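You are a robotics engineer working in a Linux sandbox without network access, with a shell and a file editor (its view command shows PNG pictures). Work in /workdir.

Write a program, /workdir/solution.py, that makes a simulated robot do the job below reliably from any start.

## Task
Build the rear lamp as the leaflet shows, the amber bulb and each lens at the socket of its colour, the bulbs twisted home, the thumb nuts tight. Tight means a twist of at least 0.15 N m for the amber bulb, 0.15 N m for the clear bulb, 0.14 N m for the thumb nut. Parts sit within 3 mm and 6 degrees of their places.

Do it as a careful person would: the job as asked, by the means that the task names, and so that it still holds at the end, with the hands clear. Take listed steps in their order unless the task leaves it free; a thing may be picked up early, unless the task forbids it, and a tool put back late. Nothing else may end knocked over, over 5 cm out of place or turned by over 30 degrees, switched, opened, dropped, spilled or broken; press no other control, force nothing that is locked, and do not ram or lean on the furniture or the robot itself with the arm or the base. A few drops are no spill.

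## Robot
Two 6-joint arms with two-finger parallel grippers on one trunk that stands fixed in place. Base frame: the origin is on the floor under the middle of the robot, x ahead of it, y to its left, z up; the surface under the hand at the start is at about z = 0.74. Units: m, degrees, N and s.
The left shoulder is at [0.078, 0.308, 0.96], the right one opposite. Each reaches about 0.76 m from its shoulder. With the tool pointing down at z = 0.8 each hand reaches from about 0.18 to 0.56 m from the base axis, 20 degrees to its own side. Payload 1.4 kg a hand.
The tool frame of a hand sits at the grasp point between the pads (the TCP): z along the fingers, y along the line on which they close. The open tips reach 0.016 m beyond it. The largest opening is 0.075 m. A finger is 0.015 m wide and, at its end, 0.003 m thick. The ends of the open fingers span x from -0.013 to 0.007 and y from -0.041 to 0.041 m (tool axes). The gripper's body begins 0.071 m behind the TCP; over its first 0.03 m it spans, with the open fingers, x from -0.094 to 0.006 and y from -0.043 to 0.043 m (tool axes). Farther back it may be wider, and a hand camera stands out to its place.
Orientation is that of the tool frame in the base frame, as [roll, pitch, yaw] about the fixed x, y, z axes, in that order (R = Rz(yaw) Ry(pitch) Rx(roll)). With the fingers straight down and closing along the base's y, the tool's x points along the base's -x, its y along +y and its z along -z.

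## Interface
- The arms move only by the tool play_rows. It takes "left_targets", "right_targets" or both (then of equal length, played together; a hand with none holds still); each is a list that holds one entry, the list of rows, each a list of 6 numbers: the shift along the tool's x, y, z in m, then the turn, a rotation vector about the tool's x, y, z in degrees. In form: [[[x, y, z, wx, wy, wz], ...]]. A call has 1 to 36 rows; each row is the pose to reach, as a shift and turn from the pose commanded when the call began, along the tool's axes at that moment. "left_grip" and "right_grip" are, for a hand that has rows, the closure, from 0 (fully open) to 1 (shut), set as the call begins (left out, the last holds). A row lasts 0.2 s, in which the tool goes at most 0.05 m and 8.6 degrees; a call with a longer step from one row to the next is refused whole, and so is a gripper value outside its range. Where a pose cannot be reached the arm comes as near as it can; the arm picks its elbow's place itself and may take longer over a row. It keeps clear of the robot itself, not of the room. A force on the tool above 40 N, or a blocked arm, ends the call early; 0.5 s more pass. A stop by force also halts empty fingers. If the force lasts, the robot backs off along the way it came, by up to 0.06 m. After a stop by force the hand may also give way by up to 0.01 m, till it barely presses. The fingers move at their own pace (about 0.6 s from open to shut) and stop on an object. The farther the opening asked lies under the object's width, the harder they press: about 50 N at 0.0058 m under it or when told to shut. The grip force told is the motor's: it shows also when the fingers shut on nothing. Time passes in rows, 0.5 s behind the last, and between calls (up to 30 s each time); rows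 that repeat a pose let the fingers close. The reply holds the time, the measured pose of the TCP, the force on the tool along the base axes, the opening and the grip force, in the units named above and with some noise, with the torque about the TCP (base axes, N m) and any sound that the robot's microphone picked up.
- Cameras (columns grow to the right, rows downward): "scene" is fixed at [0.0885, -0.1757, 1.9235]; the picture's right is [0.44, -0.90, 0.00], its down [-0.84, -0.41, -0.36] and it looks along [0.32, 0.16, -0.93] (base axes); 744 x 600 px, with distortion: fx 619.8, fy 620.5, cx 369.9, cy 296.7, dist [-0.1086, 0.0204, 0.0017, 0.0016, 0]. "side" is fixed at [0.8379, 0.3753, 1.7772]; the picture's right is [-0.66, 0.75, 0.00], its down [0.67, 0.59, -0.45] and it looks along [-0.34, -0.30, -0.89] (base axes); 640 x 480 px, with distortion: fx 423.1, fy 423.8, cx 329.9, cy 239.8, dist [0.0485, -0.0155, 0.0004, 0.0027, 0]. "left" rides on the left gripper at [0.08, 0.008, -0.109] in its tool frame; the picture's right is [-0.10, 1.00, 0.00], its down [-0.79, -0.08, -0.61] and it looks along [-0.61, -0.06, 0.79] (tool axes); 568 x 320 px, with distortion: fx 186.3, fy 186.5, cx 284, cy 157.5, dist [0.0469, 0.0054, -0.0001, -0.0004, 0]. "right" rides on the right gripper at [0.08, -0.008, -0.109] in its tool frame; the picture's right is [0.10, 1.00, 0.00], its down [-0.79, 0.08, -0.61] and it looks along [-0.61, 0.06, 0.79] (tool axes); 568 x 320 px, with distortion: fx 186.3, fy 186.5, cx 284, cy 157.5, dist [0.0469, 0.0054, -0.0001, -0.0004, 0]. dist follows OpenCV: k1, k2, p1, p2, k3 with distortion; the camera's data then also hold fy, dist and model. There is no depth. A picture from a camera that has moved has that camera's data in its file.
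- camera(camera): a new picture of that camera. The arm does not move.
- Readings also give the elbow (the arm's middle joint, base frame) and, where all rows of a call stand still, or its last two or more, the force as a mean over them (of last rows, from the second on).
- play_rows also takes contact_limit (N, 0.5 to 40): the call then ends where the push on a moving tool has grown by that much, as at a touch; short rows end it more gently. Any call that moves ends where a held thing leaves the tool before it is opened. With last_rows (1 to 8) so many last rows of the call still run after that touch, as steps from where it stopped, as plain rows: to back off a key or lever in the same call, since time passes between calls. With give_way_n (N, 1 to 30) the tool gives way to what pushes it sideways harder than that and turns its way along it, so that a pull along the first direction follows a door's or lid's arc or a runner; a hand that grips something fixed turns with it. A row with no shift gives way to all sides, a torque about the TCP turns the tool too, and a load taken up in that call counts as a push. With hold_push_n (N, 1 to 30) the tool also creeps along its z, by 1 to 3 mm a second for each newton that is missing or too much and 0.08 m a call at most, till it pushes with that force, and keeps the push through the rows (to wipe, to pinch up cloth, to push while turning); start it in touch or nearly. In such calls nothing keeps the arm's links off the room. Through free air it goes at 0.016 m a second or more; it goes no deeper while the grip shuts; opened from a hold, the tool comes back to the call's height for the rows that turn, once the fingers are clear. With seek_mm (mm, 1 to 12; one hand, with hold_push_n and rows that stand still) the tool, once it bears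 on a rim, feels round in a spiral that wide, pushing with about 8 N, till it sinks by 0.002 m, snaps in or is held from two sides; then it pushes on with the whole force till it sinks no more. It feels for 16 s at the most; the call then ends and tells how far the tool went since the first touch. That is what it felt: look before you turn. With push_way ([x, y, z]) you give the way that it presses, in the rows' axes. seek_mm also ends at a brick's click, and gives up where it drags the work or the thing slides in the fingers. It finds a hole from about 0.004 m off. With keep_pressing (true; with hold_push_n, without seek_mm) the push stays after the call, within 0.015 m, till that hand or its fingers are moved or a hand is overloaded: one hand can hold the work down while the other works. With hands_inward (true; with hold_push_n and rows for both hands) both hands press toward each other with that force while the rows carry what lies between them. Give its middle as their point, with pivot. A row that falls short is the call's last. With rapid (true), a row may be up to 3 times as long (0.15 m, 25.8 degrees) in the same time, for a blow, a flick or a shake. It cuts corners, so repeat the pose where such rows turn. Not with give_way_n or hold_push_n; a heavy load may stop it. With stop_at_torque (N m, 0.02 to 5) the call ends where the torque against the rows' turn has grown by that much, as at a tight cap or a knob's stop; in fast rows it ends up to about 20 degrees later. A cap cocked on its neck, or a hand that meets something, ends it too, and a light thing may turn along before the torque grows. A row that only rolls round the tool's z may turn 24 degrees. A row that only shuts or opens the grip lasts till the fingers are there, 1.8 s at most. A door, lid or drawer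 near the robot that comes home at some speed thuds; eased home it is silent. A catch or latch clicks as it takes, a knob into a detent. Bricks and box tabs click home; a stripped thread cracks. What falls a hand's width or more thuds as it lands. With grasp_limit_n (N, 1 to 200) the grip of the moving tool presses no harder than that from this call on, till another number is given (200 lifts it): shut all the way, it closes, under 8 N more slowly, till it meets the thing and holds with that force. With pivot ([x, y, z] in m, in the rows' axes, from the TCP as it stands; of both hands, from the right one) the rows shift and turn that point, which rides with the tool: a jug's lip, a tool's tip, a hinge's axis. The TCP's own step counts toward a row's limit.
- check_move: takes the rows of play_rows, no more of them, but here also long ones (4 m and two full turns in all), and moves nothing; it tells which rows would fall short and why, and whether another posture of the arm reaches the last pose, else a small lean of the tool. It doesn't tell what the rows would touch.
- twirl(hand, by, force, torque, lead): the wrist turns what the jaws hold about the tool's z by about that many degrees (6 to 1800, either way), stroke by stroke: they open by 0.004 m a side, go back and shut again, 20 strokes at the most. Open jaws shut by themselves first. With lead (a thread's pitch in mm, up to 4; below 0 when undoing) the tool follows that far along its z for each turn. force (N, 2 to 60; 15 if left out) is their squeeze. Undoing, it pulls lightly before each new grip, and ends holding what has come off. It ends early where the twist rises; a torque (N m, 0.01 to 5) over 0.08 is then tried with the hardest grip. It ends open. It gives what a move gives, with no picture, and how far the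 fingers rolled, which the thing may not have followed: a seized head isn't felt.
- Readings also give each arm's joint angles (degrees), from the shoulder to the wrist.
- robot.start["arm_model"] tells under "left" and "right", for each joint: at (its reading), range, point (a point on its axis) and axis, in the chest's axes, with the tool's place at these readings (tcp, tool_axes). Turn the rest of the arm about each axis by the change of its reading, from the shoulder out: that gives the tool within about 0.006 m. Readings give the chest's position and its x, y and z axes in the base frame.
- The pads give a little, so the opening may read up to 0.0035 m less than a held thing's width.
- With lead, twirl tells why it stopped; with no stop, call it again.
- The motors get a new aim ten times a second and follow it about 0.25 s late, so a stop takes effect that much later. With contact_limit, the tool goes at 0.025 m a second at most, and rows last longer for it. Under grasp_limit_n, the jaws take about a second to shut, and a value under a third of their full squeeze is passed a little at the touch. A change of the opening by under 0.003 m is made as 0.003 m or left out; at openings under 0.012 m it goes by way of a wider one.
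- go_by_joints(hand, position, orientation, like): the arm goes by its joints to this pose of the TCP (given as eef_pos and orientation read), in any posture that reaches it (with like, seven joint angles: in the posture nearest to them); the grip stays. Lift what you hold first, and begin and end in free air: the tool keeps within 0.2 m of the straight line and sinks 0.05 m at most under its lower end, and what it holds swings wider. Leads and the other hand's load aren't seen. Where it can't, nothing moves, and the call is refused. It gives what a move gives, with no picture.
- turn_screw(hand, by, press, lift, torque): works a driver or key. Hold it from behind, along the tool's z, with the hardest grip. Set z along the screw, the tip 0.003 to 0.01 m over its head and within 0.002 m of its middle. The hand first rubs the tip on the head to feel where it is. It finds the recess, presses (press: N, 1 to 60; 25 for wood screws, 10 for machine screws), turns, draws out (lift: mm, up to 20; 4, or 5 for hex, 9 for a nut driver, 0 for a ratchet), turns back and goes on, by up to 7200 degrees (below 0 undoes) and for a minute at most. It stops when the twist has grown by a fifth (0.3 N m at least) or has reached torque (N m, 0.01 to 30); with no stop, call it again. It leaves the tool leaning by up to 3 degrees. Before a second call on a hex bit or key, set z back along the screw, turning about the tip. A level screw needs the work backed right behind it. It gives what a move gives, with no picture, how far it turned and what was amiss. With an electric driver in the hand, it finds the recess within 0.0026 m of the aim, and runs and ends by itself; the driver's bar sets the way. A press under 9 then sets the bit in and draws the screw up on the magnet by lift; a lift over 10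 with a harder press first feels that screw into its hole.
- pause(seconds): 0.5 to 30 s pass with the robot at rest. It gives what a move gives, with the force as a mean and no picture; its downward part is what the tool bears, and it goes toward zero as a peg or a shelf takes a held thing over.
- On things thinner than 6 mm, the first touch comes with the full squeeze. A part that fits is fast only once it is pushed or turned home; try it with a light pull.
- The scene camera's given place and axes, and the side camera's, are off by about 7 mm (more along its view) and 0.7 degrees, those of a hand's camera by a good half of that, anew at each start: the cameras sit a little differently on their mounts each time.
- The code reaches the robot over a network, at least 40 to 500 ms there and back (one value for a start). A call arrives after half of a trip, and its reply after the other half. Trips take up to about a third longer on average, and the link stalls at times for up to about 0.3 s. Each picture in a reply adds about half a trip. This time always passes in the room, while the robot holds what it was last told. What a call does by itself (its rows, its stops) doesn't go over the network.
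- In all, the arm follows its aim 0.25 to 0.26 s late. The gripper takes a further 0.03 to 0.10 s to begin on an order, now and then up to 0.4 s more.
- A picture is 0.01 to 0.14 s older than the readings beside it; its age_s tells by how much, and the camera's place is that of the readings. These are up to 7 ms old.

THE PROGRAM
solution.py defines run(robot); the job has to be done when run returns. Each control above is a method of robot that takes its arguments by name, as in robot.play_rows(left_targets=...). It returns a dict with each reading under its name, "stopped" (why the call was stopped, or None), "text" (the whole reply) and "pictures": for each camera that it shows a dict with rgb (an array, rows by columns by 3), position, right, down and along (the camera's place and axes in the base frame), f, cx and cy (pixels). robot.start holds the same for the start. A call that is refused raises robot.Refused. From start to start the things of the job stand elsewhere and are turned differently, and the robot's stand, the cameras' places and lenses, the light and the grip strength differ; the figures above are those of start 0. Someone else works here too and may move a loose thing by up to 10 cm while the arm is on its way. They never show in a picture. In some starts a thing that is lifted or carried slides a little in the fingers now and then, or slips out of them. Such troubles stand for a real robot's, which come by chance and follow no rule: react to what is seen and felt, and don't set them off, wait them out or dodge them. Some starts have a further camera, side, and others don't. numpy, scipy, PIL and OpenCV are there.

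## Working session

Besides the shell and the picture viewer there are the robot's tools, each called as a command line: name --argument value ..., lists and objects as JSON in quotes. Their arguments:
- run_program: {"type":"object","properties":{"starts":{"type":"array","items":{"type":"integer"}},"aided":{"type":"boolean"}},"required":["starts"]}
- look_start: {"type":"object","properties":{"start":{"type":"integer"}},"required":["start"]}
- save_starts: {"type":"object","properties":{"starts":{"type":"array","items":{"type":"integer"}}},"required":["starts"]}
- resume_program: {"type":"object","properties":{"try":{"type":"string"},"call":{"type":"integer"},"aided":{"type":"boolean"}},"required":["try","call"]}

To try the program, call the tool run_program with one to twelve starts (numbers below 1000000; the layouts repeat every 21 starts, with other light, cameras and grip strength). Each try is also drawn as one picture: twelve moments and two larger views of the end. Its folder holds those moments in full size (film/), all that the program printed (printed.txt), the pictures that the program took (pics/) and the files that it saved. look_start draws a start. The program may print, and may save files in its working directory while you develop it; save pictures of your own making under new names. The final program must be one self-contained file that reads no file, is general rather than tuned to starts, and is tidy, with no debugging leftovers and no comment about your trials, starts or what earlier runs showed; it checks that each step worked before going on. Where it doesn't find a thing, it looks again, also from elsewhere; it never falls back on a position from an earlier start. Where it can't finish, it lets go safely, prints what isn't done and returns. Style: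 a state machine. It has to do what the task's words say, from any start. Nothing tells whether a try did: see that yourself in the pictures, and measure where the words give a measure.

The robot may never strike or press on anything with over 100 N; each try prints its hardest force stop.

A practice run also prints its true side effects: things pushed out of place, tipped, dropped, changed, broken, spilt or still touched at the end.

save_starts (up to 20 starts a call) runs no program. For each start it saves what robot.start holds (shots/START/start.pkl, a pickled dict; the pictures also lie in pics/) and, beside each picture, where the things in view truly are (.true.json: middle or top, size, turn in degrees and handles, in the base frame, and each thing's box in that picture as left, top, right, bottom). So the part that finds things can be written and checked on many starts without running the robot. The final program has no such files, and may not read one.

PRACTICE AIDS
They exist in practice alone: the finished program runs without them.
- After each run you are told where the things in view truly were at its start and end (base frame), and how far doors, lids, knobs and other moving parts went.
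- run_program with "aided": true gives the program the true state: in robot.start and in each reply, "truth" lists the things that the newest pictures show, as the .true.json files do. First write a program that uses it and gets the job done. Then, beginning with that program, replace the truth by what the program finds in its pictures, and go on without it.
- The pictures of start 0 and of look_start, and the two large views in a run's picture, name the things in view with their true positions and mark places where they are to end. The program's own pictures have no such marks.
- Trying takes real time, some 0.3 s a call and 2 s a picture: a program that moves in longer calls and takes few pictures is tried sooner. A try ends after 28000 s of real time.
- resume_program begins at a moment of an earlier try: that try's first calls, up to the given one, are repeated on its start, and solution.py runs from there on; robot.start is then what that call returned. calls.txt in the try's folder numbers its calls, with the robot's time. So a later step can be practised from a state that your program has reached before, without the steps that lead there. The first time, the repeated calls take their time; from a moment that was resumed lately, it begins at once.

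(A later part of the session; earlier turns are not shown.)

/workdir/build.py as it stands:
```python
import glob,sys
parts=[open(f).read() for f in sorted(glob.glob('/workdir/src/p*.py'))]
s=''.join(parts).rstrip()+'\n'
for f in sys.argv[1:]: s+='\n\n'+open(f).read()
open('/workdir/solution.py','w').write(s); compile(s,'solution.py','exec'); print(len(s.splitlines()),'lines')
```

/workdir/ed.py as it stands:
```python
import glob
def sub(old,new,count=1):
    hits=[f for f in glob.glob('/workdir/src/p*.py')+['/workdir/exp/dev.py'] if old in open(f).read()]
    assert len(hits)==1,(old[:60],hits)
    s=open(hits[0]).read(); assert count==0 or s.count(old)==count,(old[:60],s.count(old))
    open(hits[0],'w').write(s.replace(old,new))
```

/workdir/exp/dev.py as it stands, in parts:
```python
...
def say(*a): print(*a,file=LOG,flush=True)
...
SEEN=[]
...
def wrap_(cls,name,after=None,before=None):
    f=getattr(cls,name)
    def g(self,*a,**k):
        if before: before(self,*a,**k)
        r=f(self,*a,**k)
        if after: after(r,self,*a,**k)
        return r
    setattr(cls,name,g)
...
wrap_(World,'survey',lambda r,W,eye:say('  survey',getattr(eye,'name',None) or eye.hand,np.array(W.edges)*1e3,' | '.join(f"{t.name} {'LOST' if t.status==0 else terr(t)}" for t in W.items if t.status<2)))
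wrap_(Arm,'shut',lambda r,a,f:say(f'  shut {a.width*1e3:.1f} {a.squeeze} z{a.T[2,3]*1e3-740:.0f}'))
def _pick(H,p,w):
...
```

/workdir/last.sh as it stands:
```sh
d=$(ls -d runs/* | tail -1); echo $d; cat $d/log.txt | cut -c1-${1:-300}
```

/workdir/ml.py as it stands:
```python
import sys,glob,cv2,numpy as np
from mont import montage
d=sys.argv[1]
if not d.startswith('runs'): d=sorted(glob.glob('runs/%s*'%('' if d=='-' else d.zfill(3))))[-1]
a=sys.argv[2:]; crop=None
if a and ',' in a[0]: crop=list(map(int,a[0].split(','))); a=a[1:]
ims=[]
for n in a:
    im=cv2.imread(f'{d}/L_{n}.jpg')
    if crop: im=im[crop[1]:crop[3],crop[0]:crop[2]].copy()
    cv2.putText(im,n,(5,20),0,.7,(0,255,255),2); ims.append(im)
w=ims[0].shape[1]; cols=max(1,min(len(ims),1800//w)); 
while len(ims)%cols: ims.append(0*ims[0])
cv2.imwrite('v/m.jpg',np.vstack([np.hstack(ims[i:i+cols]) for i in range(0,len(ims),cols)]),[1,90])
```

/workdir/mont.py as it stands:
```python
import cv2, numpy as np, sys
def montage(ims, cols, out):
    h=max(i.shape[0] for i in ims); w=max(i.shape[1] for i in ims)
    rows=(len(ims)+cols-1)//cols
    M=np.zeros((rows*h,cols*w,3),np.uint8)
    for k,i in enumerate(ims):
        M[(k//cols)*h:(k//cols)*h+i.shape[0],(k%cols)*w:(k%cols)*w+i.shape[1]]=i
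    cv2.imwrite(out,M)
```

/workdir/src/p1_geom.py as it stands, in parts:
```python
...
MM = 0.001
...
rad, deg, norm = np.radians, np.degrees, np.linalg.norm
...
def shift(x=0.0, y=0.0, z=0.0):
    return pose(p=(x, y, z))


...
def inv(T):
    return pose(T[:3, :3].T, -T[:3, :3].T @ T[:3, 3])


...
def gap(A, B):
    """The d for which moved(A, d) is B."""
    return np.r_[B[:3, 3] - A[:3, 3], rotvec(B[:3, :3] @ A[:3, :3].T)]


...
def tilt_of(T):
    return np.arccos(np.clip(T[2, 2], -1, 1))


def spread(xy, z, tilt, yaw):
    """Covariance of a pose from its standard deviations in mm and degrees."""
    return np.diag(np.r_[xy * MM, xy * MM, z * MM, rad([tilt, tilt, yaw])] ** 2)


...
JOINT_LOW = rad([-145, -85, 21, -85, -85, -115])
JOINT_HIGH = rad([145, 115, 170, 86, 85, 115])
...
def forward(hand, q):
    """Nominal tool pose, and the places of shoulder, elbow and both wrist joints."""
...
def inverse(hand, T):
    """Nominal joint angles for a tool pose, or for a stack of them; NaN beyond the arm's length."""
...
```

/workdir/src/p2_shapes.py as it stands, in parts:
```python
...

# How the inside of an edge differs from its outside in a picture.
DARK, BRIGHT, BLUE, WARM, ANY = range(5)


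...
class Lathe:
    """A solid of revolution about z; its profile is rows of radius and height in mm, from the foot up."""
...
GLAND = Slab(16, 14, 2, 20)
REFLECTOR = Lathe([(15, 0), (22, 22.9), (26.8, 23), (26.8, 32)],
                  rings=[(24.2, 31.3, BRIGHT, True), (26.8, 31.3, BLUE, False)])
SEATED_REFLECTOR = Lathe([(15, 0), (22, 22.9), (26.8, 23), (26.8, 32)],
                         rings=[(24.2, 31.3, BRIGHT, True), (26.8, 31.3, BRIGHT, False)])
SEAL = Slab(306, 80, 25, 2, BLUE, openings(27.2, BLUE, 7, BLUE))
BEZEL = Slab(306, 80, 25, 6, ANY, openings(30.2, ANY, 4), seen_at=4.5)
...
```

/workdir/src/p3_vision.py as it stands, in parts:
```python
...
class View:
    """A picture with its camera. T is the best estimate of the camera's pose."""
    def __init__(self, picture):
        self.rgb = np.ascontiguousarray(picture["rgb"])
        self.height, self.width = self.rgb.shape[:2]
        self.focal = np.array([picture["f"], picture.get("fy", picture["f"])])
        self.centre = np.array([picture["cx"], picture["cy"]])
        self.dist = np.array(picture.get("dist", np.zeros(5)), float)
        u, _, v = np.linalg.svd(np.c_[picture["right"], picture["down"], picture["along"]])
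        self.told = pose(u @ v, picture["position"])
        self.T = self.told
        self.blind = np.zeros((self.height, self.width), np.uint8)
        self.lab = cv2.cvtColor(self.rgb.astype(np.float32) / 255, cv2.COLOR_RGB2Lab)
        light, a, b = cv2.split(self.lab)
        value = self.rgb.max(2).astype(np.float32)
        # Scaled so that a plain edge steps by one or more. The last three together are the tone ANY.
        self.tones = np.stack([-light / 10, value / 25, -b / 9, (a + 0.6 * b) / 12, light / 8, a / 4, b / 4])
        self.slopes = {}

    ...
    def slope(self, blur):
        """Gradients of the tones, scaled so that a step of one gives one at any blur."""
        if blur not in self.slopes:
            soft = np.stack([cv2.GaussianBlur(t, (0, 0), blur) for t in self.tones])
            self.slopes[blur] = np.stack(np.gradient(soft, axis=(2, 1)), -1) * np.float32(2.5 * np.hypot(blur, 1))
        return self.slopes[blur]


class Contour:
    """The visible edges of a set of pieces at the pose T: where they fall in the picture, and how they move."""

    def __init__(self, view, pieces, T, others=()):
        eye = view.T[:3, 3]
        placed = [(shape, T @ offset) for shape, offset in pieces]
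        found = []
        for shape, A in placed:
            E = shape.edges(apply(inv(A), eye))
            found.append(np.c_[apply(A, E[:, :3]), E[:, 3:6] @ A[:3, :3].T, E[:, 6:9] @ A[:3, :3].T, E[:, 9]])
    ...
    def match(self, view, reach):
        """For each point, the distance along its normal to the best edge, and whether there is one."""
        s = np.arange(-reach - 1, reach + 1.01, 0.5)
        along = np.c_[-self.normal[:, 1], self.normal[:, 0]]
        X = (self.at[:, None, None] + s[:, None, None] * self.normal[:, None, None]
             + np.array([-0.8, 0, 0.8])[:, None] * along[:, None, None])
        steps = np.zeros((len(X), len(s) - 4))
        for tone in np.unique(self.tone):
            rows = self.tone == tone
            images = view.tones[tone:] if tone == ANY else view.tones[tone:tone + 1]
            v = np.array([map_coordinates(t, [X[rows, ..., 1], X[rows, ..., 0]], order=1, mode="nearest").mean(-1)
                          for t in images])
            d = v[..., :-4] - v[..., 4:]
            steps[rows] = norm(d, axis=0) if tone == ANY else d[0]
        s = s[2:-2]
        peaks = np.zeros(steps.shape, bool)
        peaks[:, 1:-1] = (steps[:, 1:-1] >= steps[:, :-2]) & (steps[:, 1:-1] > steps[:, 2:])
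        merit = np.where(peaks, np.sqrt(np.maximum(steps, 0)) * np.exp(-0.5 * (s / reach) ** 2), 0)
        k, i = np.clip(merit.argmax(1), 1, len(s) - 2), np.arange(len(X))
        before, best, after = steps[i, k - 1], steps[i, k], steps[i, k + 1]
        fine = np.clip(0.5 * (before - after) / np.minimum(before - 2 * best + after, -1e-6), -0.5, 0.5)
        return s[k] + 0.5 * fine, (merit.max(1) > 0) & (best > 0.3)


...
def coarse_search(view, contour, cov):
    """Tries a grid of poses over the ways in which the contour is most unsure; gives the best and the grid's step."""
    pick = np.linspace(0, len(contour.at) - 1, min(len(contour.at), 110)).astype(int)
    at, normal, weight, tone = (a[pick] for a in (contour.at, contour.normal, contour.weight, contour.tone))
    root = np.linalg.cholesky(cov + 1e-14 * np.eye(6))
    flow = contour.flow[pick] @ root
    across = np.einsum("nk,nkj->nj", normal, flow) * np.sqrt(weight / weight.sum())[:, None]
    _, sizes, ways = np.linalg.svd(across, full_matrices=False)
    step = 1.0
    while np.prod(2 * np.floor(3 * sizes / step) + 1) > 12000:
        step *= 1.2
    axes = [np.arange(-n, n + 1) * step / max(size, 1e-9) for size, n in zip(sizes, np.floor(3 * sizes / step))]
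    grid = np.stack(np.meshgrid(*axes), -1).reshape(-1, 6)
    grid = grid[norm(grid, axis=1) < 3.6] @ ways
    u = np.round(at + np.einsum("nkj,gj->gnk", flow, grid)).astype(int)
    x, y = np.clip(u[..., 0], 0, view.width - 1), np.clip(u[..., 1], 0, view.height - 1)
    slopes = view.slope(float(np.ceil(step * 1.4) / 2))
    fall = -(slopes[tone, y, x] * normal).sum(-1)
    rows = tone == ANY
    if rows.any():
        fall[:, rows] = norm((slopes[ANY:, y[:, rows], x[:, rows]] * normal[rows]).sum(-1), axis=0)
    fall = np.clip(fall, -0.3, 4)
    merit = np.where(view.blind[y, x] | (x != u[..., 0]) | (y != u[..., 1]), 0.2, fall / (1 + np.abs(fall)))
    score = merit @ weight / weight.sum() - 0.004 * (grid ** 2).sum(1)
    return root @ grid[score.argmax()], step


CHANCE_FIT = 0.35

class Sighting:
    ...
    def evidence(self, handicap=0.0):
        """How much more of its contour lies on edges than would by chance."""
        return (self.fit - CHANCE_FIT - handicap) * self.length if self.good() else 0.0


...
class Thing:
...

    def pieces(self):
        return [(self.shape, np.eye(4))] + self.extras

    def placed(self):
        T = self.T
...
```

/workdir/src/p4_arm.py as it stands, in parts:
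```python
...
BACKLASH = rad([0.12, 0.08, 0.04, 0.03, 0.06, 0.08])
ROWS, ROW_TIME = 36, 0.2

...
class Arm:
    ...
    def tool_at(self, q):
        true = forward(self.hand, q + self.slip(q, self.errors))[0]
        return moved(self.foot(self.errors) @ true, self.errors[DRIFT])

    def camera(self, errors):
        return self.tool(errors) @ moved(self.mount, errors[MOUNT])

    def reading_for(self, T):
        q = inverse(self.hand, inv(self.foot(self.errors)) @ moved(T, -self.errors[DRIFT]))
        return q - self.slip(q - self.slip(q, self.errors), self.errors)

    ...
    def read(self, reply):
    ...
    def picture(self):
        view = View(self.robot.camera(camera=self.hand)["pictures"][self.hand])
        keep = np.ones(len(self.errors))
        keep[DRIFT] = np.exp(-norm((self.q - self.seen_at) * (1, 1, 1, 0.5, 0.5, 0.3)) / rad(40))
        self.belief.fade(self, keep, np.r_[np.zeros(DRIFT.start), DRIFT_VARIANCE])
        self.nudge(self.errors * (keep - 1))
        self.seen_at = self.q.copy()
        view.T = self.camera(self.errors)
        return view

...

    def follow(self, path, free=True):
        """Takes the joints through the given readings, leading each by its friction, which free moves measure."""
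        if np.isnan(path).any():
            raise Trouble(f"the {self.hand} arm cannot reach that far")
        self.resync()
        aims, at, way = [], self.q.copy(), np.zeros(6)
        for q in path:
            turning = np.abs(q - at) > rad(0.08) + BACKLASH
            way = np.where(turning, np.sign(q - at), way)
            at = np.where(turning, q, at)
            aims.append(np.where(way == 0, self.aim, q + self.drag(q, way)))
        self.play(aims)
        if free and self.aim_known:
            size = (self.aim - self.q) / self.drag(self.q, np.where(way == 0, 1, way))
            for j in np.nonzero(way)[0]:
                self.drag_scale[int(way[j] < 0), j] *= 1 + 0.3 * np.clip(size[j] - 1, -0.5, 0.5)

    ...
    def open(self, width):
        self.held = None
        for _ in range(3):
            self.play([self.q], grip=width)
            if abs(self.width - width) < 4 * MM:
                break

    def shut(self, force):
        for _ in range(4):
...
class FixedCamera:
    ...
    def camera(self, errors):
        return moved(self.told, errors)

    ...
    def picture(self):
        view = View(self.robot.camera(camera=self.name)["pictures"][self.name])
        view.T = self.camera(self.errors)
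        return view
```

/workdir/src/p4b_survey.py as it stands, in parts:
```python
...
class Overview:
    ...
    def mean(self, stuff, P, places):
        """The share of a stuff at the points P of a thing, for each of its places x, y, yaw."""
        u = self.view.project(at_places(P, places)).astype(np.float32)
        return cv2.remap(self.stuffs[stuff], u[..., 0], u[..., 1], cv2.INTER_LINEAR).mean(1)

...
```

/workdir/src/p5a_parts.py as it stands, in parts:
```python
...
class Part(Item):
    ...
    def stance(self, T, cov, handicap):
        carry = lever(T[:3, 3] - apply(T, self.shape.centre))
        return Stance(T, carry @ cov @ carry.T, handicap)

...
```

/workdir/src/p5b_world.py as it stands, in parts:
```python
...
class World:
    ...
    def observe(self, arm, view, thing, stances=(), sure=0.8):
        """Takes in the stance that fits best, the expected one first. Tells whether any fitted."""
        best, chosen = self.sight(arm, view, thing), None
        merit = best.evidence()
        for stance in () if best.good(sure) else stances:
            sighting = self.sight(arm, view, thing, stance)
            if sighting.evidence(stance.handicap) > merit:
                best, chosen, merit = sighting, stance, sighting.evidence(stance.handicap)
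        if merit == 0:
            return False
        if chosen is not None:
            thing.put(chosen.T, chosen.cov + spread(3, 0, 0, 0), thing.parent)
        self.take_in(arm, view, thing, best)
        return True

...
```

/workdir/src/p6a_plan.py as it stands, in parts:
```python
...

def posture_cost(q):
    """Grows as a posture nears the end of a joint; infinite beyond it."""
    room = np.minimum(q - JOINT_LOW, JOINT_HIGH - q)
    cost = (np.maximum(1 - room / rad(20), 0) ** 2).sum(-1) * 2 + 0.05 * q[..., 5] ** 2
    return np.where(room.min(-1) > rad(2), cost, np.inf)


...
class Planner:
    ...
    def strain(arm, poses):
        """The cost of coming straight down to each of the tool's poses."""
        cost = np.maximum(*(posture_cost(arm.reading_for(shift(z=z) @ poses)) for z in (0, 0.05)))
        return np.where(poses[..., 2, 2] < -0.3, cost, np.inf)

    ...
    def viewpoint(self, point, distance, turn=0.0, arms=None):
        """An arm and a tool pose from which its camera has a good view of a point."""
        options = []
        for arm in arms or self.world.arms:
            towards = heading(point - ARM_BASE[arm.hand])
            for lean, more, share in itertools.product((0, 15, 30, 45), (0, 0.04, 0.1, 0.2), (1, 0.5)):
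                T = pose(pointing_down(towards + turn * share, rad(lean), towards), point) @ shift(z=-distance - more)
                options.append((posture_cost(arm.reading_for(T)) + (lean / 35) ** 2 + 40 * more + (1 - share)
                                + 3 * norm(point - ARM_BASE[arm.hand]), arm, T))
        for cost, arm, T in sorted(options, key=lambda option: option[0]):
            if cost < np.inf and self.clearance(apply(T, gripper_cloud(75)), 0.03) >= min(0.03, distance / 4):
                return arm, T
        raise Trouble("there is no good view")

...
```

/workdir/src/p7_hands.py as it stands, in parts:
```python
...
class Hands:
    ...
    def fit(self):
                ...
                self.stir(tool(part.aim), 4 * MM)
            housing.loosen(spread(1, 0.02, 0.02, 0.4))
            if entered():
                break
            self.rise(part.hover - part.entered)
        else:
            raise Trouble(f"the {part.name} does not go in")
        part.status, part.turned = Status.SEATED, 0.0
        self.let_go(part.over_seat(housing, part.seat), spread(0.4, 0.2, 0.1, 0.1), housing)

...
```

View /workdir/v/m.jpg

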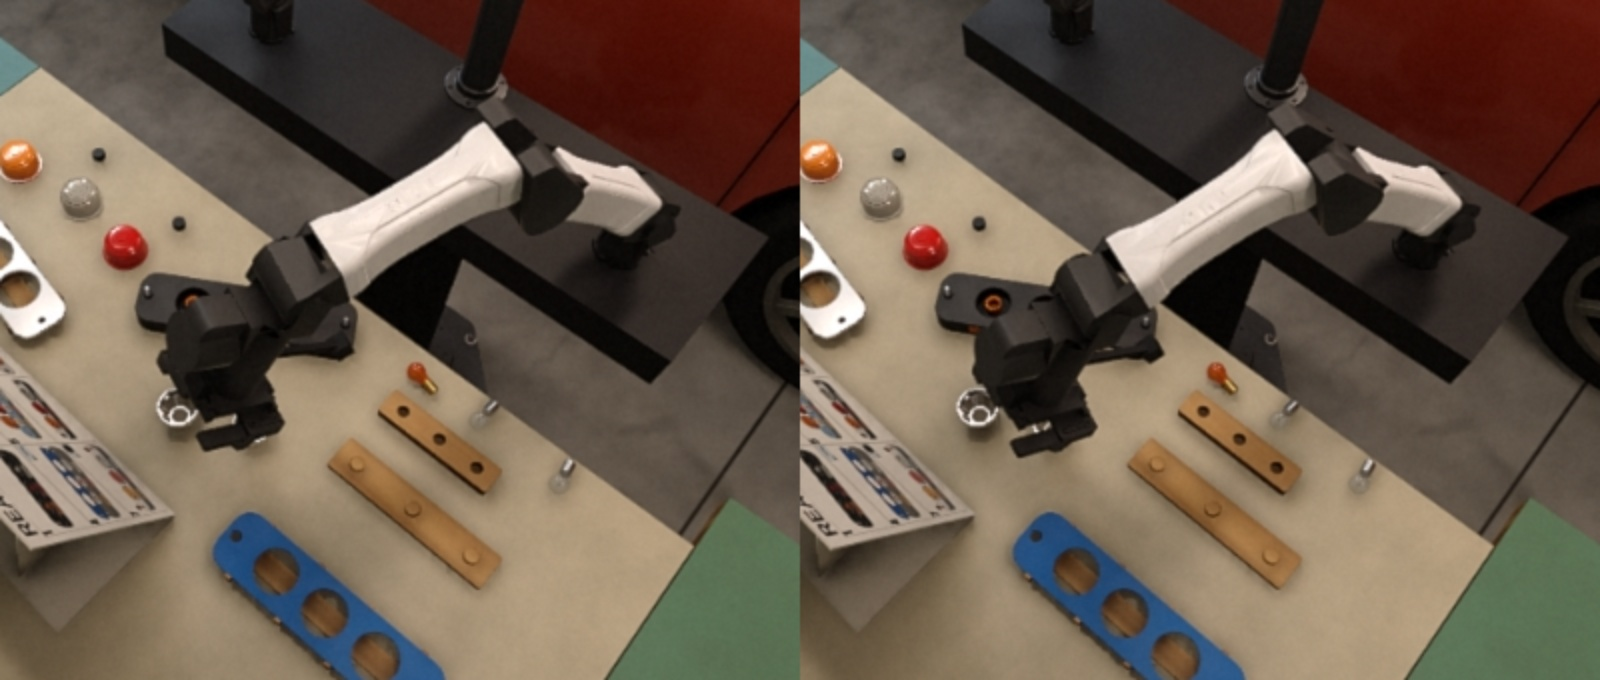

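```bash
cd /workdir
python3 - <<'E'
from ed import sub
sub('''# How the inside of an edge differs from its outside in a picture.
DARK, BRIGHT, BLUE, WARM, ANY = range(5)
''','''# How the inside of an edge differs from its outside in a picture, and in which of a view's channels that may show.
DARK, BRIGHT, BLUE, WARM, SHINY, ANY = range(6)
CHANNELS = {DARK: [0], BRIGHT: [1], BLUE: [2], WARM: [3], SHINY: [1, 2], ANY: [4, 5, 6]}
''')
sub('''REFLECTOR = Lathe([(15, 0), (22, 22.9), (26.8, 23), (26.8, 32)],
                  rings=[(24.2, 31.3, BRIGHT, True), (26.8, 31.3, BLUE, False)])
SEATED_REFLECTOR = Lathe([(15, 0), (22, 22.9), (26.8, 23), (26.8, 32)],
                         rings=[(24.2, 31.3, BRIGHT, True), (26.8, 31.3, BRIGHT, False)])
''','''REFLECTOR = Lathe([(15, 0), (22, 22.9), (26.8, 23), (26.8, 32)],
                  rings=[(24.2, 31.3, BRIGHT, True), (26.8, 31.3, SHINY, False)])
''')
sub('''
    def pieces(self):
        return [(SEATED_REFLECTOR if isinstance(self.parent, Housing) else REFLECTOR, np.eye(4))]
''','')
sub('''        # Scaled so that a plain edge steps by one or more. The last three together are the tone ANY.
        self.tones =''','''        # Scaled so that a plain edge steps by one or more.
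        self.channels =''')
sub('''Gradients of the tones''','Gradients of the channels')
sub('for t in self.tones])','for t in self.channels])')
sub('''            images = view.tones[tone:] if tone == ANY else view.tones[tone:tone + 1]
            v = np.array([map_coordinates(t, [X[rows, ..., 1], X[rows, ..., 0]], order=1, mode="nearest").mean(-1)
                          for t in images])
            d = v[..., :-4] - v[..., 4:]
            steps[rows] = norm(d, axis=0) if tone == ANY else d[0]
''','''            v = np.array([map_coordinates(view.channels[c], [X[rows, ..., 1], X[rows, ..., 0]], order=1, mode="nearest")
                          for c in CHANNELS[tone]]).mean(-1)
            steps[rows] = edge_step(tone, v[..., :-4] - v[..., 4:])
''')
sub('''    fall = -(slopes[tone, y, x] * normal).sum(-1)
    rows = tone == ANY
    if rows.any():
        fall[:, rows] = norm((slopes[ANY:, y[:, rows], x[:, rows]] * normal[rows]).sum(-1), axis=0)
    fall = np.clip(fall, -0.3, 4)
''','''    fall = np.zeros(x.shape)
    for kind in np.unique(tone):
        rows = tone == kind
        steps = [-(slopes[c, y[:, rows], x[:, rows]] * normal[rows]).sum(-1) for c in CHANNELS[kind]]
        fall[:, rows] = np.clip(edge_step(kind, steps), -0.3, 4)
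''')
sub('''class Contour:
''','''def edge_step(tone, steps):
    return norm(steps, axis=0) if tone == ANY else np.max(steps, axis=0)


class Contour:
''')
sub('''CHANCE_FIT = 0.35''','''CHANCE_FIT, LEAST_EVIDENCE = 0.35, 14''')
sub('''            if sighting.evidence(stance.handicap) > merit:
''','''            if sighting.evidence(stance.handicap) > max(merit, LEAST_EVIDENCE):
''')
# pace
sub('''        aims, at, way = [], self.q.copy(), np.zeros(6)
        for q in path:''','''        aims, at, way = [], self.q.copy(), np.zeros(6)
        for q in self.paced(path):''')
sub('''    def follow(self, path, free=True):''','''    def paced(self, path):
        """Adds rows where the true joints part quickly from their readings, which they do only at a slow pace."""
        path = np.vstack([self.q, path])
        apart = np.nan_to_num(inverse(self.hand, np.array([self.tool_at(q) for q in path])) - path)
        counts = np.abs(np.diff(apart, axis=0)).max(1) // (PARTING_SPEED * ROW_TIME) + 1
        return [a + (b - a) * (k + 1) / n for a, b, n in zip(path, path[1:], counts) for k in range(int(n))]

    def follow(self, path, free=True):''')
sub('''ROWS, ROW_TIME = 36, 0.2''','''PARTING_SPEED = rad(6)
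ROWS, ROW_TIME = 36, 0.2''')
sub('''        view = View(self.robot.camera(camera=self.hand)["pictures"][self.hand])
        keep''','''        for _ in range(3):
            view = View(self.robot.camera(camera=self.hand)["pictures"][self.hand])
            if norm(gap(forward(self.hand, self.q)[0] @ self.mount, view.told)[:3]) < 0.5 * MM:
                break
            self.read(self.robot.pause(seconds=0.5))
        keep''')
sub('''def posture_cost(q):
    """Grows as a posture nears the end of a joint; infinite beyond it."""
    room = np.minimum(q - JOINT_LOW, JOINT_HIGH - q)
''','''def posture_cost(arm, T):
    """Grows as the posture for a tool pose, true or as read, nears the end of a joint; infinite beyond it."""
    q, true = arm.reading_for(T), inverse(arm.hand, T)
    room = np.minimum(np.minimum(q, true) - JOINT_LOW, JOINT_HIGH - np.maximum(q, true))
''')
sub('posture_cost(arm.reading_for(shift(z=z) @ poses))','posture_cost(arm, shift(z=z) @ poses)')
sub('posture_cost(arm.reading_for(T))','posture_cost(arm, T)')
sub('spread(0.4, 0.2, 0.1, 0.1), housing)','spread(0.8, 0.6, 1, 0.3), housing)')
sub('''wrap_(Arm,'shut',''','''def _chk(r,J):
    l=[e for e in SEEN if e[1] is J.item]
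    if len(l)>1: say('  check',*[f"{e[2].fit:.2f} {(inv(J.item.T)@e[2].T)[:3,3]*1e3} t{deg(tilt_of(inv(J.item.T)@e[2].T)):.0f}" for e in l])
wrap_(Job,'check',_chk)
wrap_(Arm,'shut',''')
E
python3 build.py exp/dev.py
```

```text
2330 lines
```

run_program --starts '[0]' --aided true

```text
start 0: the program ran to its end; ended at 2142 s after 1525 calls; force stops 0; side effects: none; picture: runs/035_start0/film.png
truly, at the start (base frame, m): lamp housing middle [0.462, -0.117, 0.764], turned 173.0 degrees; reflector bowl middle [0.479, 0.098, 0.756], turned -64.0 degrees; amber lens middle [0.442, -0.479, 0.759], turned 168.0 degrees; reflector bowl middle [0.584, 0.096, 0.756], turned 13.0 degrees; red lens middle [0.444, -0.245, 0.759], turned 2.0 degrees; reflector bowl middle [0.579, -0.001, 0.756], turned -159.0 degrees; clear lens middle [0.427, -0.356, 0.759], turned -78.0 degrees; blue seal middle [0.65, 0.306, 0.758], turned -89.0 degrees; chrome bezel middle [0.584, -0.371, 0.76], turned -100.0 degrees; amber bulb middle [0.326, 0.207, 0.751], turned 19.0 degrees; clear bulb middle [0.314, 0.299, 0.751], turned 114.0 degrees; clear bulb middle [0.319, 0.421, 0.751], turned 124.0 degrees; thumb nut middle [0.36, -0.216, 0.747], turned -160.0 degrees; thumb nut middle [0.349, -0.401, 0.747], turned 122.0 degrees; bulb block middle [0.383, 0.276, 0.748], turned -90.0 degrees; reflector block middle [0.478, 0.306, 0.747], turned -90.0 degrees
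truly, at the end (base frame, m): lamp housing middle [0.407, -0.035, 0.764], turned 122.0 degrees; reflector bowl middle [0.374, 0.031, 0.764], turned -68.0 degrees; amber lens middle [0.453, -0.094, 0.791], turned -140.0 degrees; reflector bowl middle [0.452, -0.093, 0.764], turned -5.0 degrees; red lens middle [0.413, -0.031, 0.791], turned 34.0 degrees; reflector bowl middle [0.413, -0.031, 0.764], turned -159.0 degrees; clear lens middle [0.374, 0.031, 0.791], turned -26.0 degrees; blue seal middle [0.413, -0.031, 0.771], turned -58.0 degrees; chrome bezel middle [0.413, -0.031, 0.779], turned -58.0 degrees; amber bulb middle [0.452, -0.094, 0.777], turned 70.0 degrees; clear bulb middle [0.374, 0.032, 0.777], turned 26.0 degrees; clear bulb middle [0.413, -0.031, 0.777], turned 137.0 degrees; thumb nut middle [0.34, 0.086, 0.789], turned -5.0 degrees; thumb nut middle [0.486, -0.148, 0.789], turned 73.0 degrees
fetch: the left arm cannot reach that far
fit: there is no way to bring the clear bulb to its seat
fit: the housing is not where it was
fit: there is no way to bring the amber bulb to its seat
fetch: the amber lens is not where it was
fit: the housing is not where it was
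The lamp is built.
```

```bash
cd /workdir && sh last.sh 170 | awk '/^FETCH/{f=1} f' | head -150
```

```text
FETCH reflector @145 t220
  pick reflector [479.   97.4 755.9] left cost 1.8 lean 10 pitch 10 -> [376.2  28.  751. ]
  L152 housing 0.85/366e[1,0,0] | seal 1.00/301e[0,-1,0] | refl 0.90/43e[0,-1,0] | refl 0.79/82e[1,-1,0] | refl 0.73~0.79/157e[0,0,0]
  L156 housing 0.85/390e[1,0,0] | seal 1.00/263e[0,-1,0] | refl 0.78/42e[0,-1,0] | refl 0.83/76e[0,-1,0] | refl 0.69~0.77/171e[0,0,0]
  settled [-0.4 -0.  -0.1] 2
  shut 53.1 12.6 z38
  L166 refl 0.81/129e[-1,-3,0]t1/0
FIT reflector @166 t256
  L170 housing 0.92/170e[0,-1,0] | refl 0.75~0.76/130e[0,0,-1]t1/0
  L177 housing 0.92/184e[0,-1,0] | refl 0.87/131e[-1,0,0]t1/0
  settled [-1.7  0.8 -4.8] 4
  release reflector off [0.4 0.4 1.9] tilt 0.2 F [0.1 0.1 1.5]
CHECK reflector @184 t280
  check 0.81 [ 0.4  0.5 -1.2] t3 0.89 [ 3.8  0.2 -4.3] t6
  L192 housing 0.87/224e[0,-1,0] | refl? 0.81>0.89/154e[0,0,0]
FETCH reflector @192 t287
  pick reflector [583.3  95.4 755.9] left cost 2.7 lean 25 pitch 25 -> [415.  -35.2 751.3]
  L197 seal 0.99/326e[-2,-1,0] | refl 0.83/127e[-1,-1,0] | refl 0.74>0.81/149e[0,-1,0]
  L204 seal? 0.67/297e[-3,-1,0] | refl? 0.56/133e[-1,0,0] | refl 0.28>0.77/149e[5,-4,0]
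  ** fetch: the left arm cannot reach that far
RECOVER reflector @204 t300
FETCH reflector @206 t304
  pick reflector [577.5  -1.4 756. ] right cost 2.7 lean 30 pitch 30 -> [412.  -34.4 751.3]
  L217 refl? 0.26/98e[5,-3,0] | refl 0.81/155e[-2,0,0]
  L221 seal 0.94/185e[-3,-1,0] | refl? 0.39/57e[5,-3,0] | refl 0.73~0.93/152e[-1,-1,0]
  settled [-0.2 -0.3 -0.6] 0
  shut 52.5 12.4 z38
  L228 refl 0.71~0.67/115e[-1,-1,1]t1/1
FIT reflector @228 t339
  L232 housing 0.80~0.80/445e[-2,-1,0] | refl 0.65~0.63/115e[-2,-1,0]t1/0
  L234 housing 0.78~0.78/462e[-2,-1,0] | refl 0.75~0.72/113e[-1,-1,0]t1/0
  settled [-0.1  0.3 -0.6] 2
  release reflector off [-0.1  2.3  1.3] tilt 0.5 F [-0.8 -0.9  2.5]
CHECK reflector @239 t357
  check 0.75 [ 0.6  1.4 -0.8] t2 0.87 [-0.8  6.  -5.1] t7
  L244 housing 0.93/395e[-1,-1,0] | refl? 0.75>0.87/154e[-2,-1,0]
FETCH reflector @244 t362
  pick reflector [589.4  92.6 755.9] left cost 2.7 lean 30 pitch 30 -> [452.8 -98.1 751.1]
  L254 seal 0.98/288e[-2,-1,0] | refl 0.19>0.81/163e[0,-1,0]
  L258 seal 0.98/282e[-2,-1,0] | refl 0.76~0.86/158e[-1,-1,0]
  settled [1.1 0.8 0.1] 3
  shut 53.5 11.6 z38
  L267 refl 0.65~0.65/116e[0,-2,0]t1/1
FIT reflector @267 t400
  L274 red lens 0.93/78e[-1,0,0] | nut 0.91/45e[-1,-1,0] | housing 0.97/90e[-1,-1,0] | refl 0.73~0.73/115e[-1,0,-1]t2/1
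  L281 red lens 0.96/79e[-1,0,0] | nut 0.83/47e[-1,-1,0] | housing 0.98/68e[-1,-1,0] | refl 0.70~0.75/117e[-1,-1,0]t1/0
  settled [ 0.  -1.8  1.7] 4
  release reflector off [ 1.4 -0.5  1.7] tilt 0.6 F [-2.7  3.8  4.1]
CHECK reflector @288 t428
  check 0.92 [-0.7 -0.7 -0.5] t0 0.91 [-0.6 -0.7 -0.6] t0
  L296 housing 0.91/125e[-2,-2,0] | red lens 0.95/36e[-1,0,0] | nut 0.82/41e[-1,-1,0] | refl? 0.92~0.91/124e[0,-2,0]
FETCH amber bulb @296 t435
  pick clear bulb [320.9 418.4 751.2] left cost 4.4 lean 17 pitch 65 -> [374.   26.8 754.2]
  L303 clear bulb 0.72~0.72/67e[0,-2,0]t82/82
  L305 clear bulb 0.72~0.72/75e[0,-1,0]t82/82
  settled [ 0.7 -0.1  0.3] 0
  shut 24.1 12.0 z22
  L311 clear bulb 0.87/57e[0,1,0]t83/84
FIT clear bulb @311 t457
  ** fit: there is no way to bring the clear bulb to its seat
RECOVER clear bulb @311 t457
  L318 clear bulb 0.87/57e[0,1,0]t81/81
  release clear bulb off [-0.2  0.   0. ] tilt 1.0 F [-1.5  0.3  1.8]
  L322 clear bulb 0.83>0.92/66e[0,0,-1]t81/87
FETCH amber bulb @322 t469
  pick clear bulb [313.2 297.1 751.1] left cost 4.5 lean 17 pitch 65 -> [374.1  26.6 754.2]
  L327 housing? 0.66/156e[-2,-2,0] | clear bulb 0.73>0.79/68e[0,-1,0]t82/80
  L333 housing? 0.68/157e[-2,-2,0] | clear bulb 0.83/75e[0,-1,0]t82/79
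  settled [ 0.4  0.6 -0.5] 2
  shut 24.1 13.7 z22
  L345 clear bulb 0.96/58e[0,-2,1]t83/78
FIT clear bulb @345 t496
  L352 housing 0.82/44e[1,-1,0] | clear bulb 0.94/57e[2,-6,-2]t5/2
  L359 housing? 0.30>0.35/153e[1,-1,0]
  ** fit: the housing is not where it was
RECOVER clear bulb @359 t513
  L368 clear bulb 0.94/57e[2,-2,-1]t86/83
  release clear bulb off [-0.4  0.   0.1] tilt 0.3 F [ 0.1 -0.4  1.8]
  L376 clear bulb 0.78>0.83/63e[5,-3,-1]t81/87
INSPECT housing @376 t538
  L382 housing 0.92/296e[-1,-1,0]
FETCH amber bulb @382 t554
  pick clear bulb [552.1  89.9 750.3] left cost 4.7 lean 47 pitch 40 -> [374.2  27.6 754.1]
  L389 housing? 0.67/98e[-1,-1,0] | clear bulb 0.75>0.89/60e[-2,-5,-2]t81/78
FETCH amber bulb @390 t574
  pick amber bulb [326.1 204.8 751. ] left cost 5.3 lean 22 pitch 60 -> [453.5 -97.6 754. ]
  L397 amber bulb 0.96/65e[0,-2,0]t82/82
  L404 amber bulb 0.91/75e[0,-2,0]t82/82
  settled [2.  3.7 5.4] 4
  shut 24.1 14.2 z28
  L419 amber bulb 0.79~0.82/51e[0,-4,0]t82/82
FIT amber bulb @419 t608
  ** fit: there is no way to bring the amber bulb to its seat
RECOVER amber bulb @419 t608
  L428 amber bulb 0.94/51e[0,1,1]t83/82
  release amber bulb off [-1.6  0.   0.2] tilt 0.2 F [0.5 0.1 2.2]
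  L437 amber bulb 1.00/63e[-3,0,0]t81/82
FETCH amber bulb @437 t637
  pick amber bulb [517.2 528.6 751.2] left cost 4.0 lean 32 pitch 50 -> [453.2 -98.8 754.1]
  L445 amber bulb 0.99/63e[-3,-1,0]t81/82
  L452 amber bulb 0.99/74e[-3,-1,0]t81/82
  settled [ 0.4 -1.2 -0.4] 0
  shut 24.8 9.5 z21
  L462 amber bulb 0.94/56e[-3,-1,0]t81/83
FIT amber bulb @462 t660
  L470 red lens 0.89/112e[-1,-2,0] | nut 1.00/45e[-1,-3,0] | housing 0.93/111e[-3,-2,0] | amber bulb 0.91/56e[1,-5,-1]t1/0
  L477 red lens 0.80/106e[-1,-2,0] | nut 0.74/86e[-1,-3,0] | housing 0.84/111e[-4,-2,0] | amber bulb 0.91/40e[2,-5,-1]t1/1
  settled [-1.3  1.4 -2.8] 4
  release amber bulb off [ 4.4  1.8 -0.2] tilt 1.0 F [ 1.3 -0.2  1.6]
TURN amber bulb @484 t696
  turn amber bulb right 0 137 -83
  L496 housing 0.95/178e[-2,-2,0]
  L503 housing 0.99/176e[-2,-3,0]
  shut 23.8 50.0 z61
  torque 5 3 7 7 6 4 11 17 20 49 w 23.8 turned 94
FETCH clear bulb @517 t739
  pick clear bulb [543.9  87.6 748.9] left cost 5.5 lean 19 pitch 60 -> [372.8  23.7 754.1]
  L524 clear bulb 0.59>0.92/65e[0,-3,-1]t81/84
  L531 clear bulb 0.67~0.64/74e[-1,-2,-1]t81/84
  settled [ 0.6 -0.4  0.3] 2
  shut 24.4 11.8 z21
  L538 clear bulb 0.97/58e[-1,-3,-4]t82/86
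FIT clear bulb @538 t774
  L546 housing 0.73~0.42/37e[1,-2,0] | clear bulb 0.87/58e[1,-9,-1]t5/1
  L553 housing 0.79~0.16/51e[2,-4,0] | clear bulb 0.90/42e[0,-8,-1]t4/1
  settled [-1.3 -0.8 -0.6] 4
  release clear bulb off [-0.1 -1.5 -1.3] tilt 0.6 F [-1.3  1.   4.6]
TURN clear bulb @560 t808
  turn clear bulb right 0 156 -64
  L569 housing 0.75~0.82/51e[0,-3,0]
  L576 housing 0.75~0.73/43e[0,-3,0]
  shut 23.8 50.2 z58
  torque 4 5 7 5 7 10 12 19 24 34 w 23.8 turned 94
FETCH clear bulb @590 t851
  pick clear bulb [372.3 468.1 750.3] left cost 4.4 lean 7 pitch 80 -> [389.4 446.6 747.7]
  L600 seal 0.95/134e[-4,-2,0] | clear bulb 0.75~0.76/69e[-2,-1,0]t81/87
  L602 seal 0.97/138e[-4,-2,0] | clear bulb 0.66>0.73/77e[-3,-1,-1]t81/84
  settled [-0.8 -0.  -0.9] 2
  shut 24.1 11.4 z20
  L611 clear bulb 0.98/55e[-2,1,-3]t83/90
  L618 clear bulb 0.88/55e[-4,4,-2]t76/81
  release clear bulb off [-0.5  0.   0.1] tilt 0.0 F [ 0.7 -0.2  2.3]
  L622 clear bulb 0.76~0.67/72e[-3,2,0]t82/82
FETCH clear bulb @622 t929
  pick clear bulb [379.  465.  751.2] left cost 3.4 lean 47 pitch 35 -> [413.4 -36.8 754. ]
  L629 clear bulb 0.81/60e[-3,1,0]t82/82
  L636 clear bulb 0.72>0.92/57e[1,-2,0]t82/85
  settled [0.7 1.  0.9] 0
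  shut 24.1 9.2 z20
  L646 clear bulb 0.68~0.50/24e[1,1,1]t82/85
```

```bash
cd /workdir && sh last.sh 150 | awk '/^FETCH/{f=1} f' | tail -n +151 | grep -v "^  L.*housing 0.[89][0-9]/[0-9]*e[^|]*$" | awk '/torque|shut 18|shut 17/{n++; if(n>8 && n%9) next} 1' | head -130
```

```text
FIT clear bulb @646 t958
  L654 red lens 0.83/146e[-2,-2,0] | housing 0.89/103e[-4,-3,0] | clear bulb 0.74~0.87/24e[-3,-4,-7]t8/1
  L661 red lens 0.77/182e[-2,-2,0] | housing 0.85/127e[-4,-3,0] | clear bulb 1.00/25e[-3,-4,-6]t7/0
  settled [-1.4 -0.1 -2.6] 4
  stir [ 0.4 -0.2 11.4] [-1.6 -0.7  5.4]
  release clear bulb off [ 2.9 -0.3 -2.8] tilt 1.0 F [-1.1  2.1 -1. ]
TURN clear bulb @669 t999
  turn clear bulb right 0 147 -73
  L678 housing 1.00/109e[-2,-3,0]
  L685 housing 1.00/112e[-3,-3,0]
  shut 23.8 49.8 z60
  torque 7 6 9 4 7 3 10 17 20 43 w 23.8 turned 94
FETCH seal @699 t1040
  pick seal [644.7 304.8 758. ] left cost 3.7 lean 33 pitch 33 -> [412.5 -35.6 790.1]
  L709 seal 1.00/682e[-5,-1,0]
  L713 seal 0.98/667e[-4,-1,0]
  settled [ 0.3 -0.1 -0.1] 3
  shut 17.2 21.9 z28
  L721 seal 0.98/617e[-2,-1,-1]t2/1
FIT seal @721 t1078
  L728 housing 0.86/294e[-3,-4,0] | seal 0.99/619e[-4,-5,1]t2/1
  L735 housing 0.87/218e[-3,-4,0] | seal 0.98/619e[-4,-4,1]t1/0
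  settled [ 0.7 -1.1  0.7] 4
  release seal off [ 2.3  0.2 21.1] tilt 0.5 F [0.5 0.2 1.3]
CHECK seal @742 t1107
  check 0.84 [ 1.  -0.6 -0.4] t2 0.84 [-0.9 -0.7  3.6] t6
  L750 housing 0.92/128e[-2,-5,0] | seal? 0.84>0.84/308e[-2,-4,0]
FETCH red lens @750 t1116
  pick red lens [ 442.8 -247.   759.4] right cost 0.8 lean 5 pitch 5 -> [412.5 -37.4 772.5]
  L757 housing 0.89/114e[-3,-4,0] | bezel? 0.68/157e[1,-1,0] | seal 0.84/245e[-2,-4,0] | amber lens 0.83/87e[1,-3,0] | clear lens 0.81/171e[1,-3,1] | 
  L764 housing 0.94/96e[-3,-4,0] | bezel 0.80/149e[1,-1,0] | seal 0.85/207e[-2,-4,0] | clear lens 0.79/186e[1,-3,1] | nut 0.93/30e[-1,-3,0] | red lens
  settled [-0.9 -0.6  0.4] 1
  shut 58.1 12.2 z28
  L772 red lens 0.84/109e[0,-4,0]
FIT red lens @772 t1146
  L776 seal 0.79/430e[-2,-4,0] | housing 0.78~0.81/211e[-2,-3,0] | red lens 0.79~0.79/111e[-2,-3,-2]
  L780 seal 0.76/471e[-3,-3,0] | housing 0.71~0.76/192e[-2,-3,0] | red lens 0.80/111e[-2,-3,0]t2/1
  settled [ 0.1  1.4 -0.3] 4
  release red lens off [-1.   0.4  0.5] tilt 0.3 F [1.1 0.  4.6]
CHECK red lens @787 t1171
  check 0.87 [-0.7  0.6  0.1] t0 0.88 [-0.8  1.2 -0.6] t0
  L795 housing 0.80/164e[-2,-3,0] | seal 0.78/410e[-3,-3,0] | red lens? 0.87>0.88/126e[-1,-3,0]
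FETCH amber lens @795 t1178
  pick clear lens [ 428.1 -359.2  759.6] right cost 0.8 lean 5 pitch 5 -> [372.8  27.8 772.4]
  L802 amber lens 0.84/131e[1,-3,0] | nut 1.00/35e[0,-3,0] | nut 0.93/40e[-1,-3,0] | clear lens 0.79~0.81/152e[1,-3,1]
  L809 amber lens 0.82/142e[1,-3,0] | nut 1.00/43e[0,-3,0] | nut 0.97/41e[-1,-3,0] | clear lens 0.86/158e[1,-3,1]
  settled [ 1.7 -0.1  0.5] 1
  shut 57.8 10.3 z29
  L821 clear lens 0.83/111e[1,-3,3]t2/2
FIT clear lens @821 t1205
  L823 seal 0.75/366e[-3,-3,0] | housing 0.68~0.60/167e[-3,-3,0] | clear lens 0.79~0.88/112e[-2,-3,1]t4/1
  L825 seal 0.72/310e[-3,-3,0] | housing 0.80/132e[-3,-3,0] | clear lens 0.89/112e[-2,-3,2]t3/1
  settled [-0.1 -0.2 -0.7] 3
  release clear lens off [-0.1  0.3  1.3] tilt 0.1 F [ 0.1 -1.6  3.3]
CHECK clear lens @831 t1227
  check 0.85 [0.5 0.3 0.3] t1 0.83 [ 0.8 -0.5  1.3] t1
  L836 housing 0.74/145e[-3,-3,0] | seal 0.84/314e[-3,-3,0] | clear lens? 0.85~0.83/127e[-4,-3,1]
FETCH amber lens @836 t1230
  pick amber lens [ 443.3 -482.4  759. ] right cost 0.8 lean 0 pitch 0 -> [449.9 -98.  772.1]
  L843 bezel 0.88/243e[0,-1,0] | amber lens 0.87/150e[1,-3,0]
  L850 bezel 0.90/184e[0,-1,0] | amber lens? 0.00>0.08/159e[-23,51,0]
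  ** fetch: the amber lens is not where it was
RECOVER amber lens @850 t1244
INSPECT amber lens @852 t1248
  L859 bezel 0.85/255e[0,-1,0] | amber lens? 0.00>0.08/139e[-23,51,0]
  L863 bezel 0.78/151e[1,-1,0] | nut 1.00/49e[0,-3,0] | amber lens? 0.03>0.06/141e[-22,51,0]
  L865 bezel 0.78/363e[0,-1,0] | amber lens? 0.00>0.09/135e[-22,51,0]
SURVEY amber lens @865 t1261
  survey scene [ 282. -614.  580.] leaflet  | reflector block  | bulb block  | amber lens e[0,-3,0]
INSPECT amber lens @867 t1265
  L875 bezel 0.81/249e[0,-1,0] | amber lens 0.89~0.89/123e[2,-2,0]
FETCH amber lens @875 t1275
  pick amber lens [ 467.5 -534.9  759. ] right cost 0.9 lean 5 pitch 5 -> [449.8 -98.1 772.1]
  L879 bezel 0.89/255e[0,-1,0] | amber lens 0.90/154e[2,-2,0]
  L885 bezel 0.92/207e[0,-1,0] | amber lens 0.88/159e[2,-2,0]
  settled [-0.7 -1.4 -0.6] 1
  shut 58.4 14.2 z27
  L897 amber lens 0.83/111e[1,-4,0]
FIT amber lens @897 t1296
  L899 bezel 0.82/162e[0,-1,0] | seal 0.89/324e[-2,-2,0] | housing 0.82/218e[-2,-2,0] | amber lens 0.75>0.88/118e[-2,-2,-1]t1/6
  L901 bezel 0.77/93e[0,-1,0] | seal 0.87/298e[-3,-3,0] | housing 0.77~0.75/220e[-3,-2,0] | amber lens 0.92/120e[-3,-2,0]t7/1
  settled [-0.2  0.1 -1.1] 1
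  release amber lens off [-0.4  1.   1.8] tilt 0.2 F [ 0.5 -1.4  3.3]
CHECK amber lens @905 t1312
  check 0.85 [1.4 0.4 0.1] t0 0.85 [1.4 0.7 0. ] t1
  L913 housing 0.79/214e[-2,-3,0] | bezel 0.80/119e[0,-1,0] | seal 0.94/281e[-2,-3,0] | amber lens? 0.85>0.85/127e[-2,-1,0]
FETCH bezel @913 t1318
  pick bezel [ 584.3 -372.4  759.9] right cost 3.5 lean 15 pitch 15 -> [412.  -35.6 808.3]
  L923 bezel 0.90/537e[0,-1,0]
  L927 bezel 0.93/423e[0,-1,0]
  settled [ 0.3 -0.7  1.4] 1
  shut 13.5 39.4 z29
  L935 bezel 0.94/352e[0,-3,1]t1/0
FIT bezel @935 t1342
  L937 seal 0.98/219e[-2,-3,0] | housing 0.82/192e[-2,-2,0] | bezel 0.86/352e[-3,-3,0]t1/1
  L941 seal 0.97/231e[-2,-3,0] | housing 0.96/159e[-3,-3,0] | bezel 0.90/352e[-3,-3,-1]
  settled [-2.5 -1.3 -4.8] 4
  release bezel off [-0.2 -1.  28.7] tilt 0.2 F [ 0.9 -0.3  1. ]
CHECK bezel @948 t1365
  L953 housing 0.84/139e[-2,-3,0] | bezel? 0.62>0.83/442e[-2,-3,-8]t3/1
  check 0.78 [-1.7  0.6  2.5] t4 0.81 [-0.9 -0.9  6. ] t3
  L957 housing 1.00/69e[-2,-3,0] | bezel? 0.78>0.81/291e[-2,-3,-8]t3/1
FETCH thumb nut @957 t1373
  pick thumb nut [ 349.  -403.3  746.9] right cost 1.5 lean 0 pitch 0 -> [ 486.  -152.3  786.6]
  L960 nut 1.00/70e[-1,-3,0] | nut 1.00/37e[0,-2,0]
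  L962 nut 0.84/78e[-1,-3,0] | nut 1.00/44e[0,-2,0]
  settled [ 1.7 -0.  -0. ] 2
  shut 18.5 19.5 z19
  L971 nut 1.00/23e[-1,-3,-1]
FIT thumb nut @971 t1393
  L978 bezel 0.83/172e[0,-3,-7]t3/2 | nut 1.00/52e[-1,-3,0] | housing 0.68~0.00/10e[-1,-3,0] | nut 1.00/23e[-1,-2,-1]t1/1
  L985 nut 1.00/64e[-1,-3,0] | housing 0.77>0.83/42e[-5,-2,0] | nut 0.79~0.89/23e[-1,-2,-1]t1/1
  settled [-1.8 -0.2 -3.7] 4
  release thumb nut off [-0.   3.2 -0.3] tilt 0.7 F [-1.  -1.   3.2]
TURN thumb nut @992 t1422
  turn thumb nut right 0 129 -91
  L1000 bezel 0.93/136e[-3,-2,1]t0/2 | nut 1.00/34e[-1,-3,0] | housing 0.66~0.64/54e[-3,-1,0]
  shut 18.8 49.8 z70
  torque 3 4 4 5 4 6 4 7 5 6 8 5 w 18.5 turned 213
  L1029 nut 1.00/41e[-1,-3,0] | housing 0.68~0.68/62e[-2,-2,0]
  shut 18.5 50.3 z70
  torque 5 8 6 2 7 5 4 4 5 4 4 3 w 18.2 turned 426
  shut 18.5 50.1 z69
  torque 5 6 5 5 6 8 11 7 6 3 5 7 w 18.5 turned 639
  L1073 nut 1.00/42e[-1,-3,0] | housing 0.80~0.80/55e[-2,-2,0]
  shut 18.5 49.6 z65
FETCH thumb nut @1235 t1735
  pick thumb nut [ 359.  -218.7  746.5] right cost 2.0 lean 0 pitch 0 -> [337.2  81.2 788.3]
  L1238 housing 1.00/97e[-3,-3,0] | bezel? 0.54/124e[-3,-3,1] | nut 1.00/36e[-1,-3,-1]
  L1242 housing 0.99/94e[-3,-3,0] | bezel? 0.69/94e[-2,-3,1] | nut 1.00/43e[-1,-3,-1]
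```

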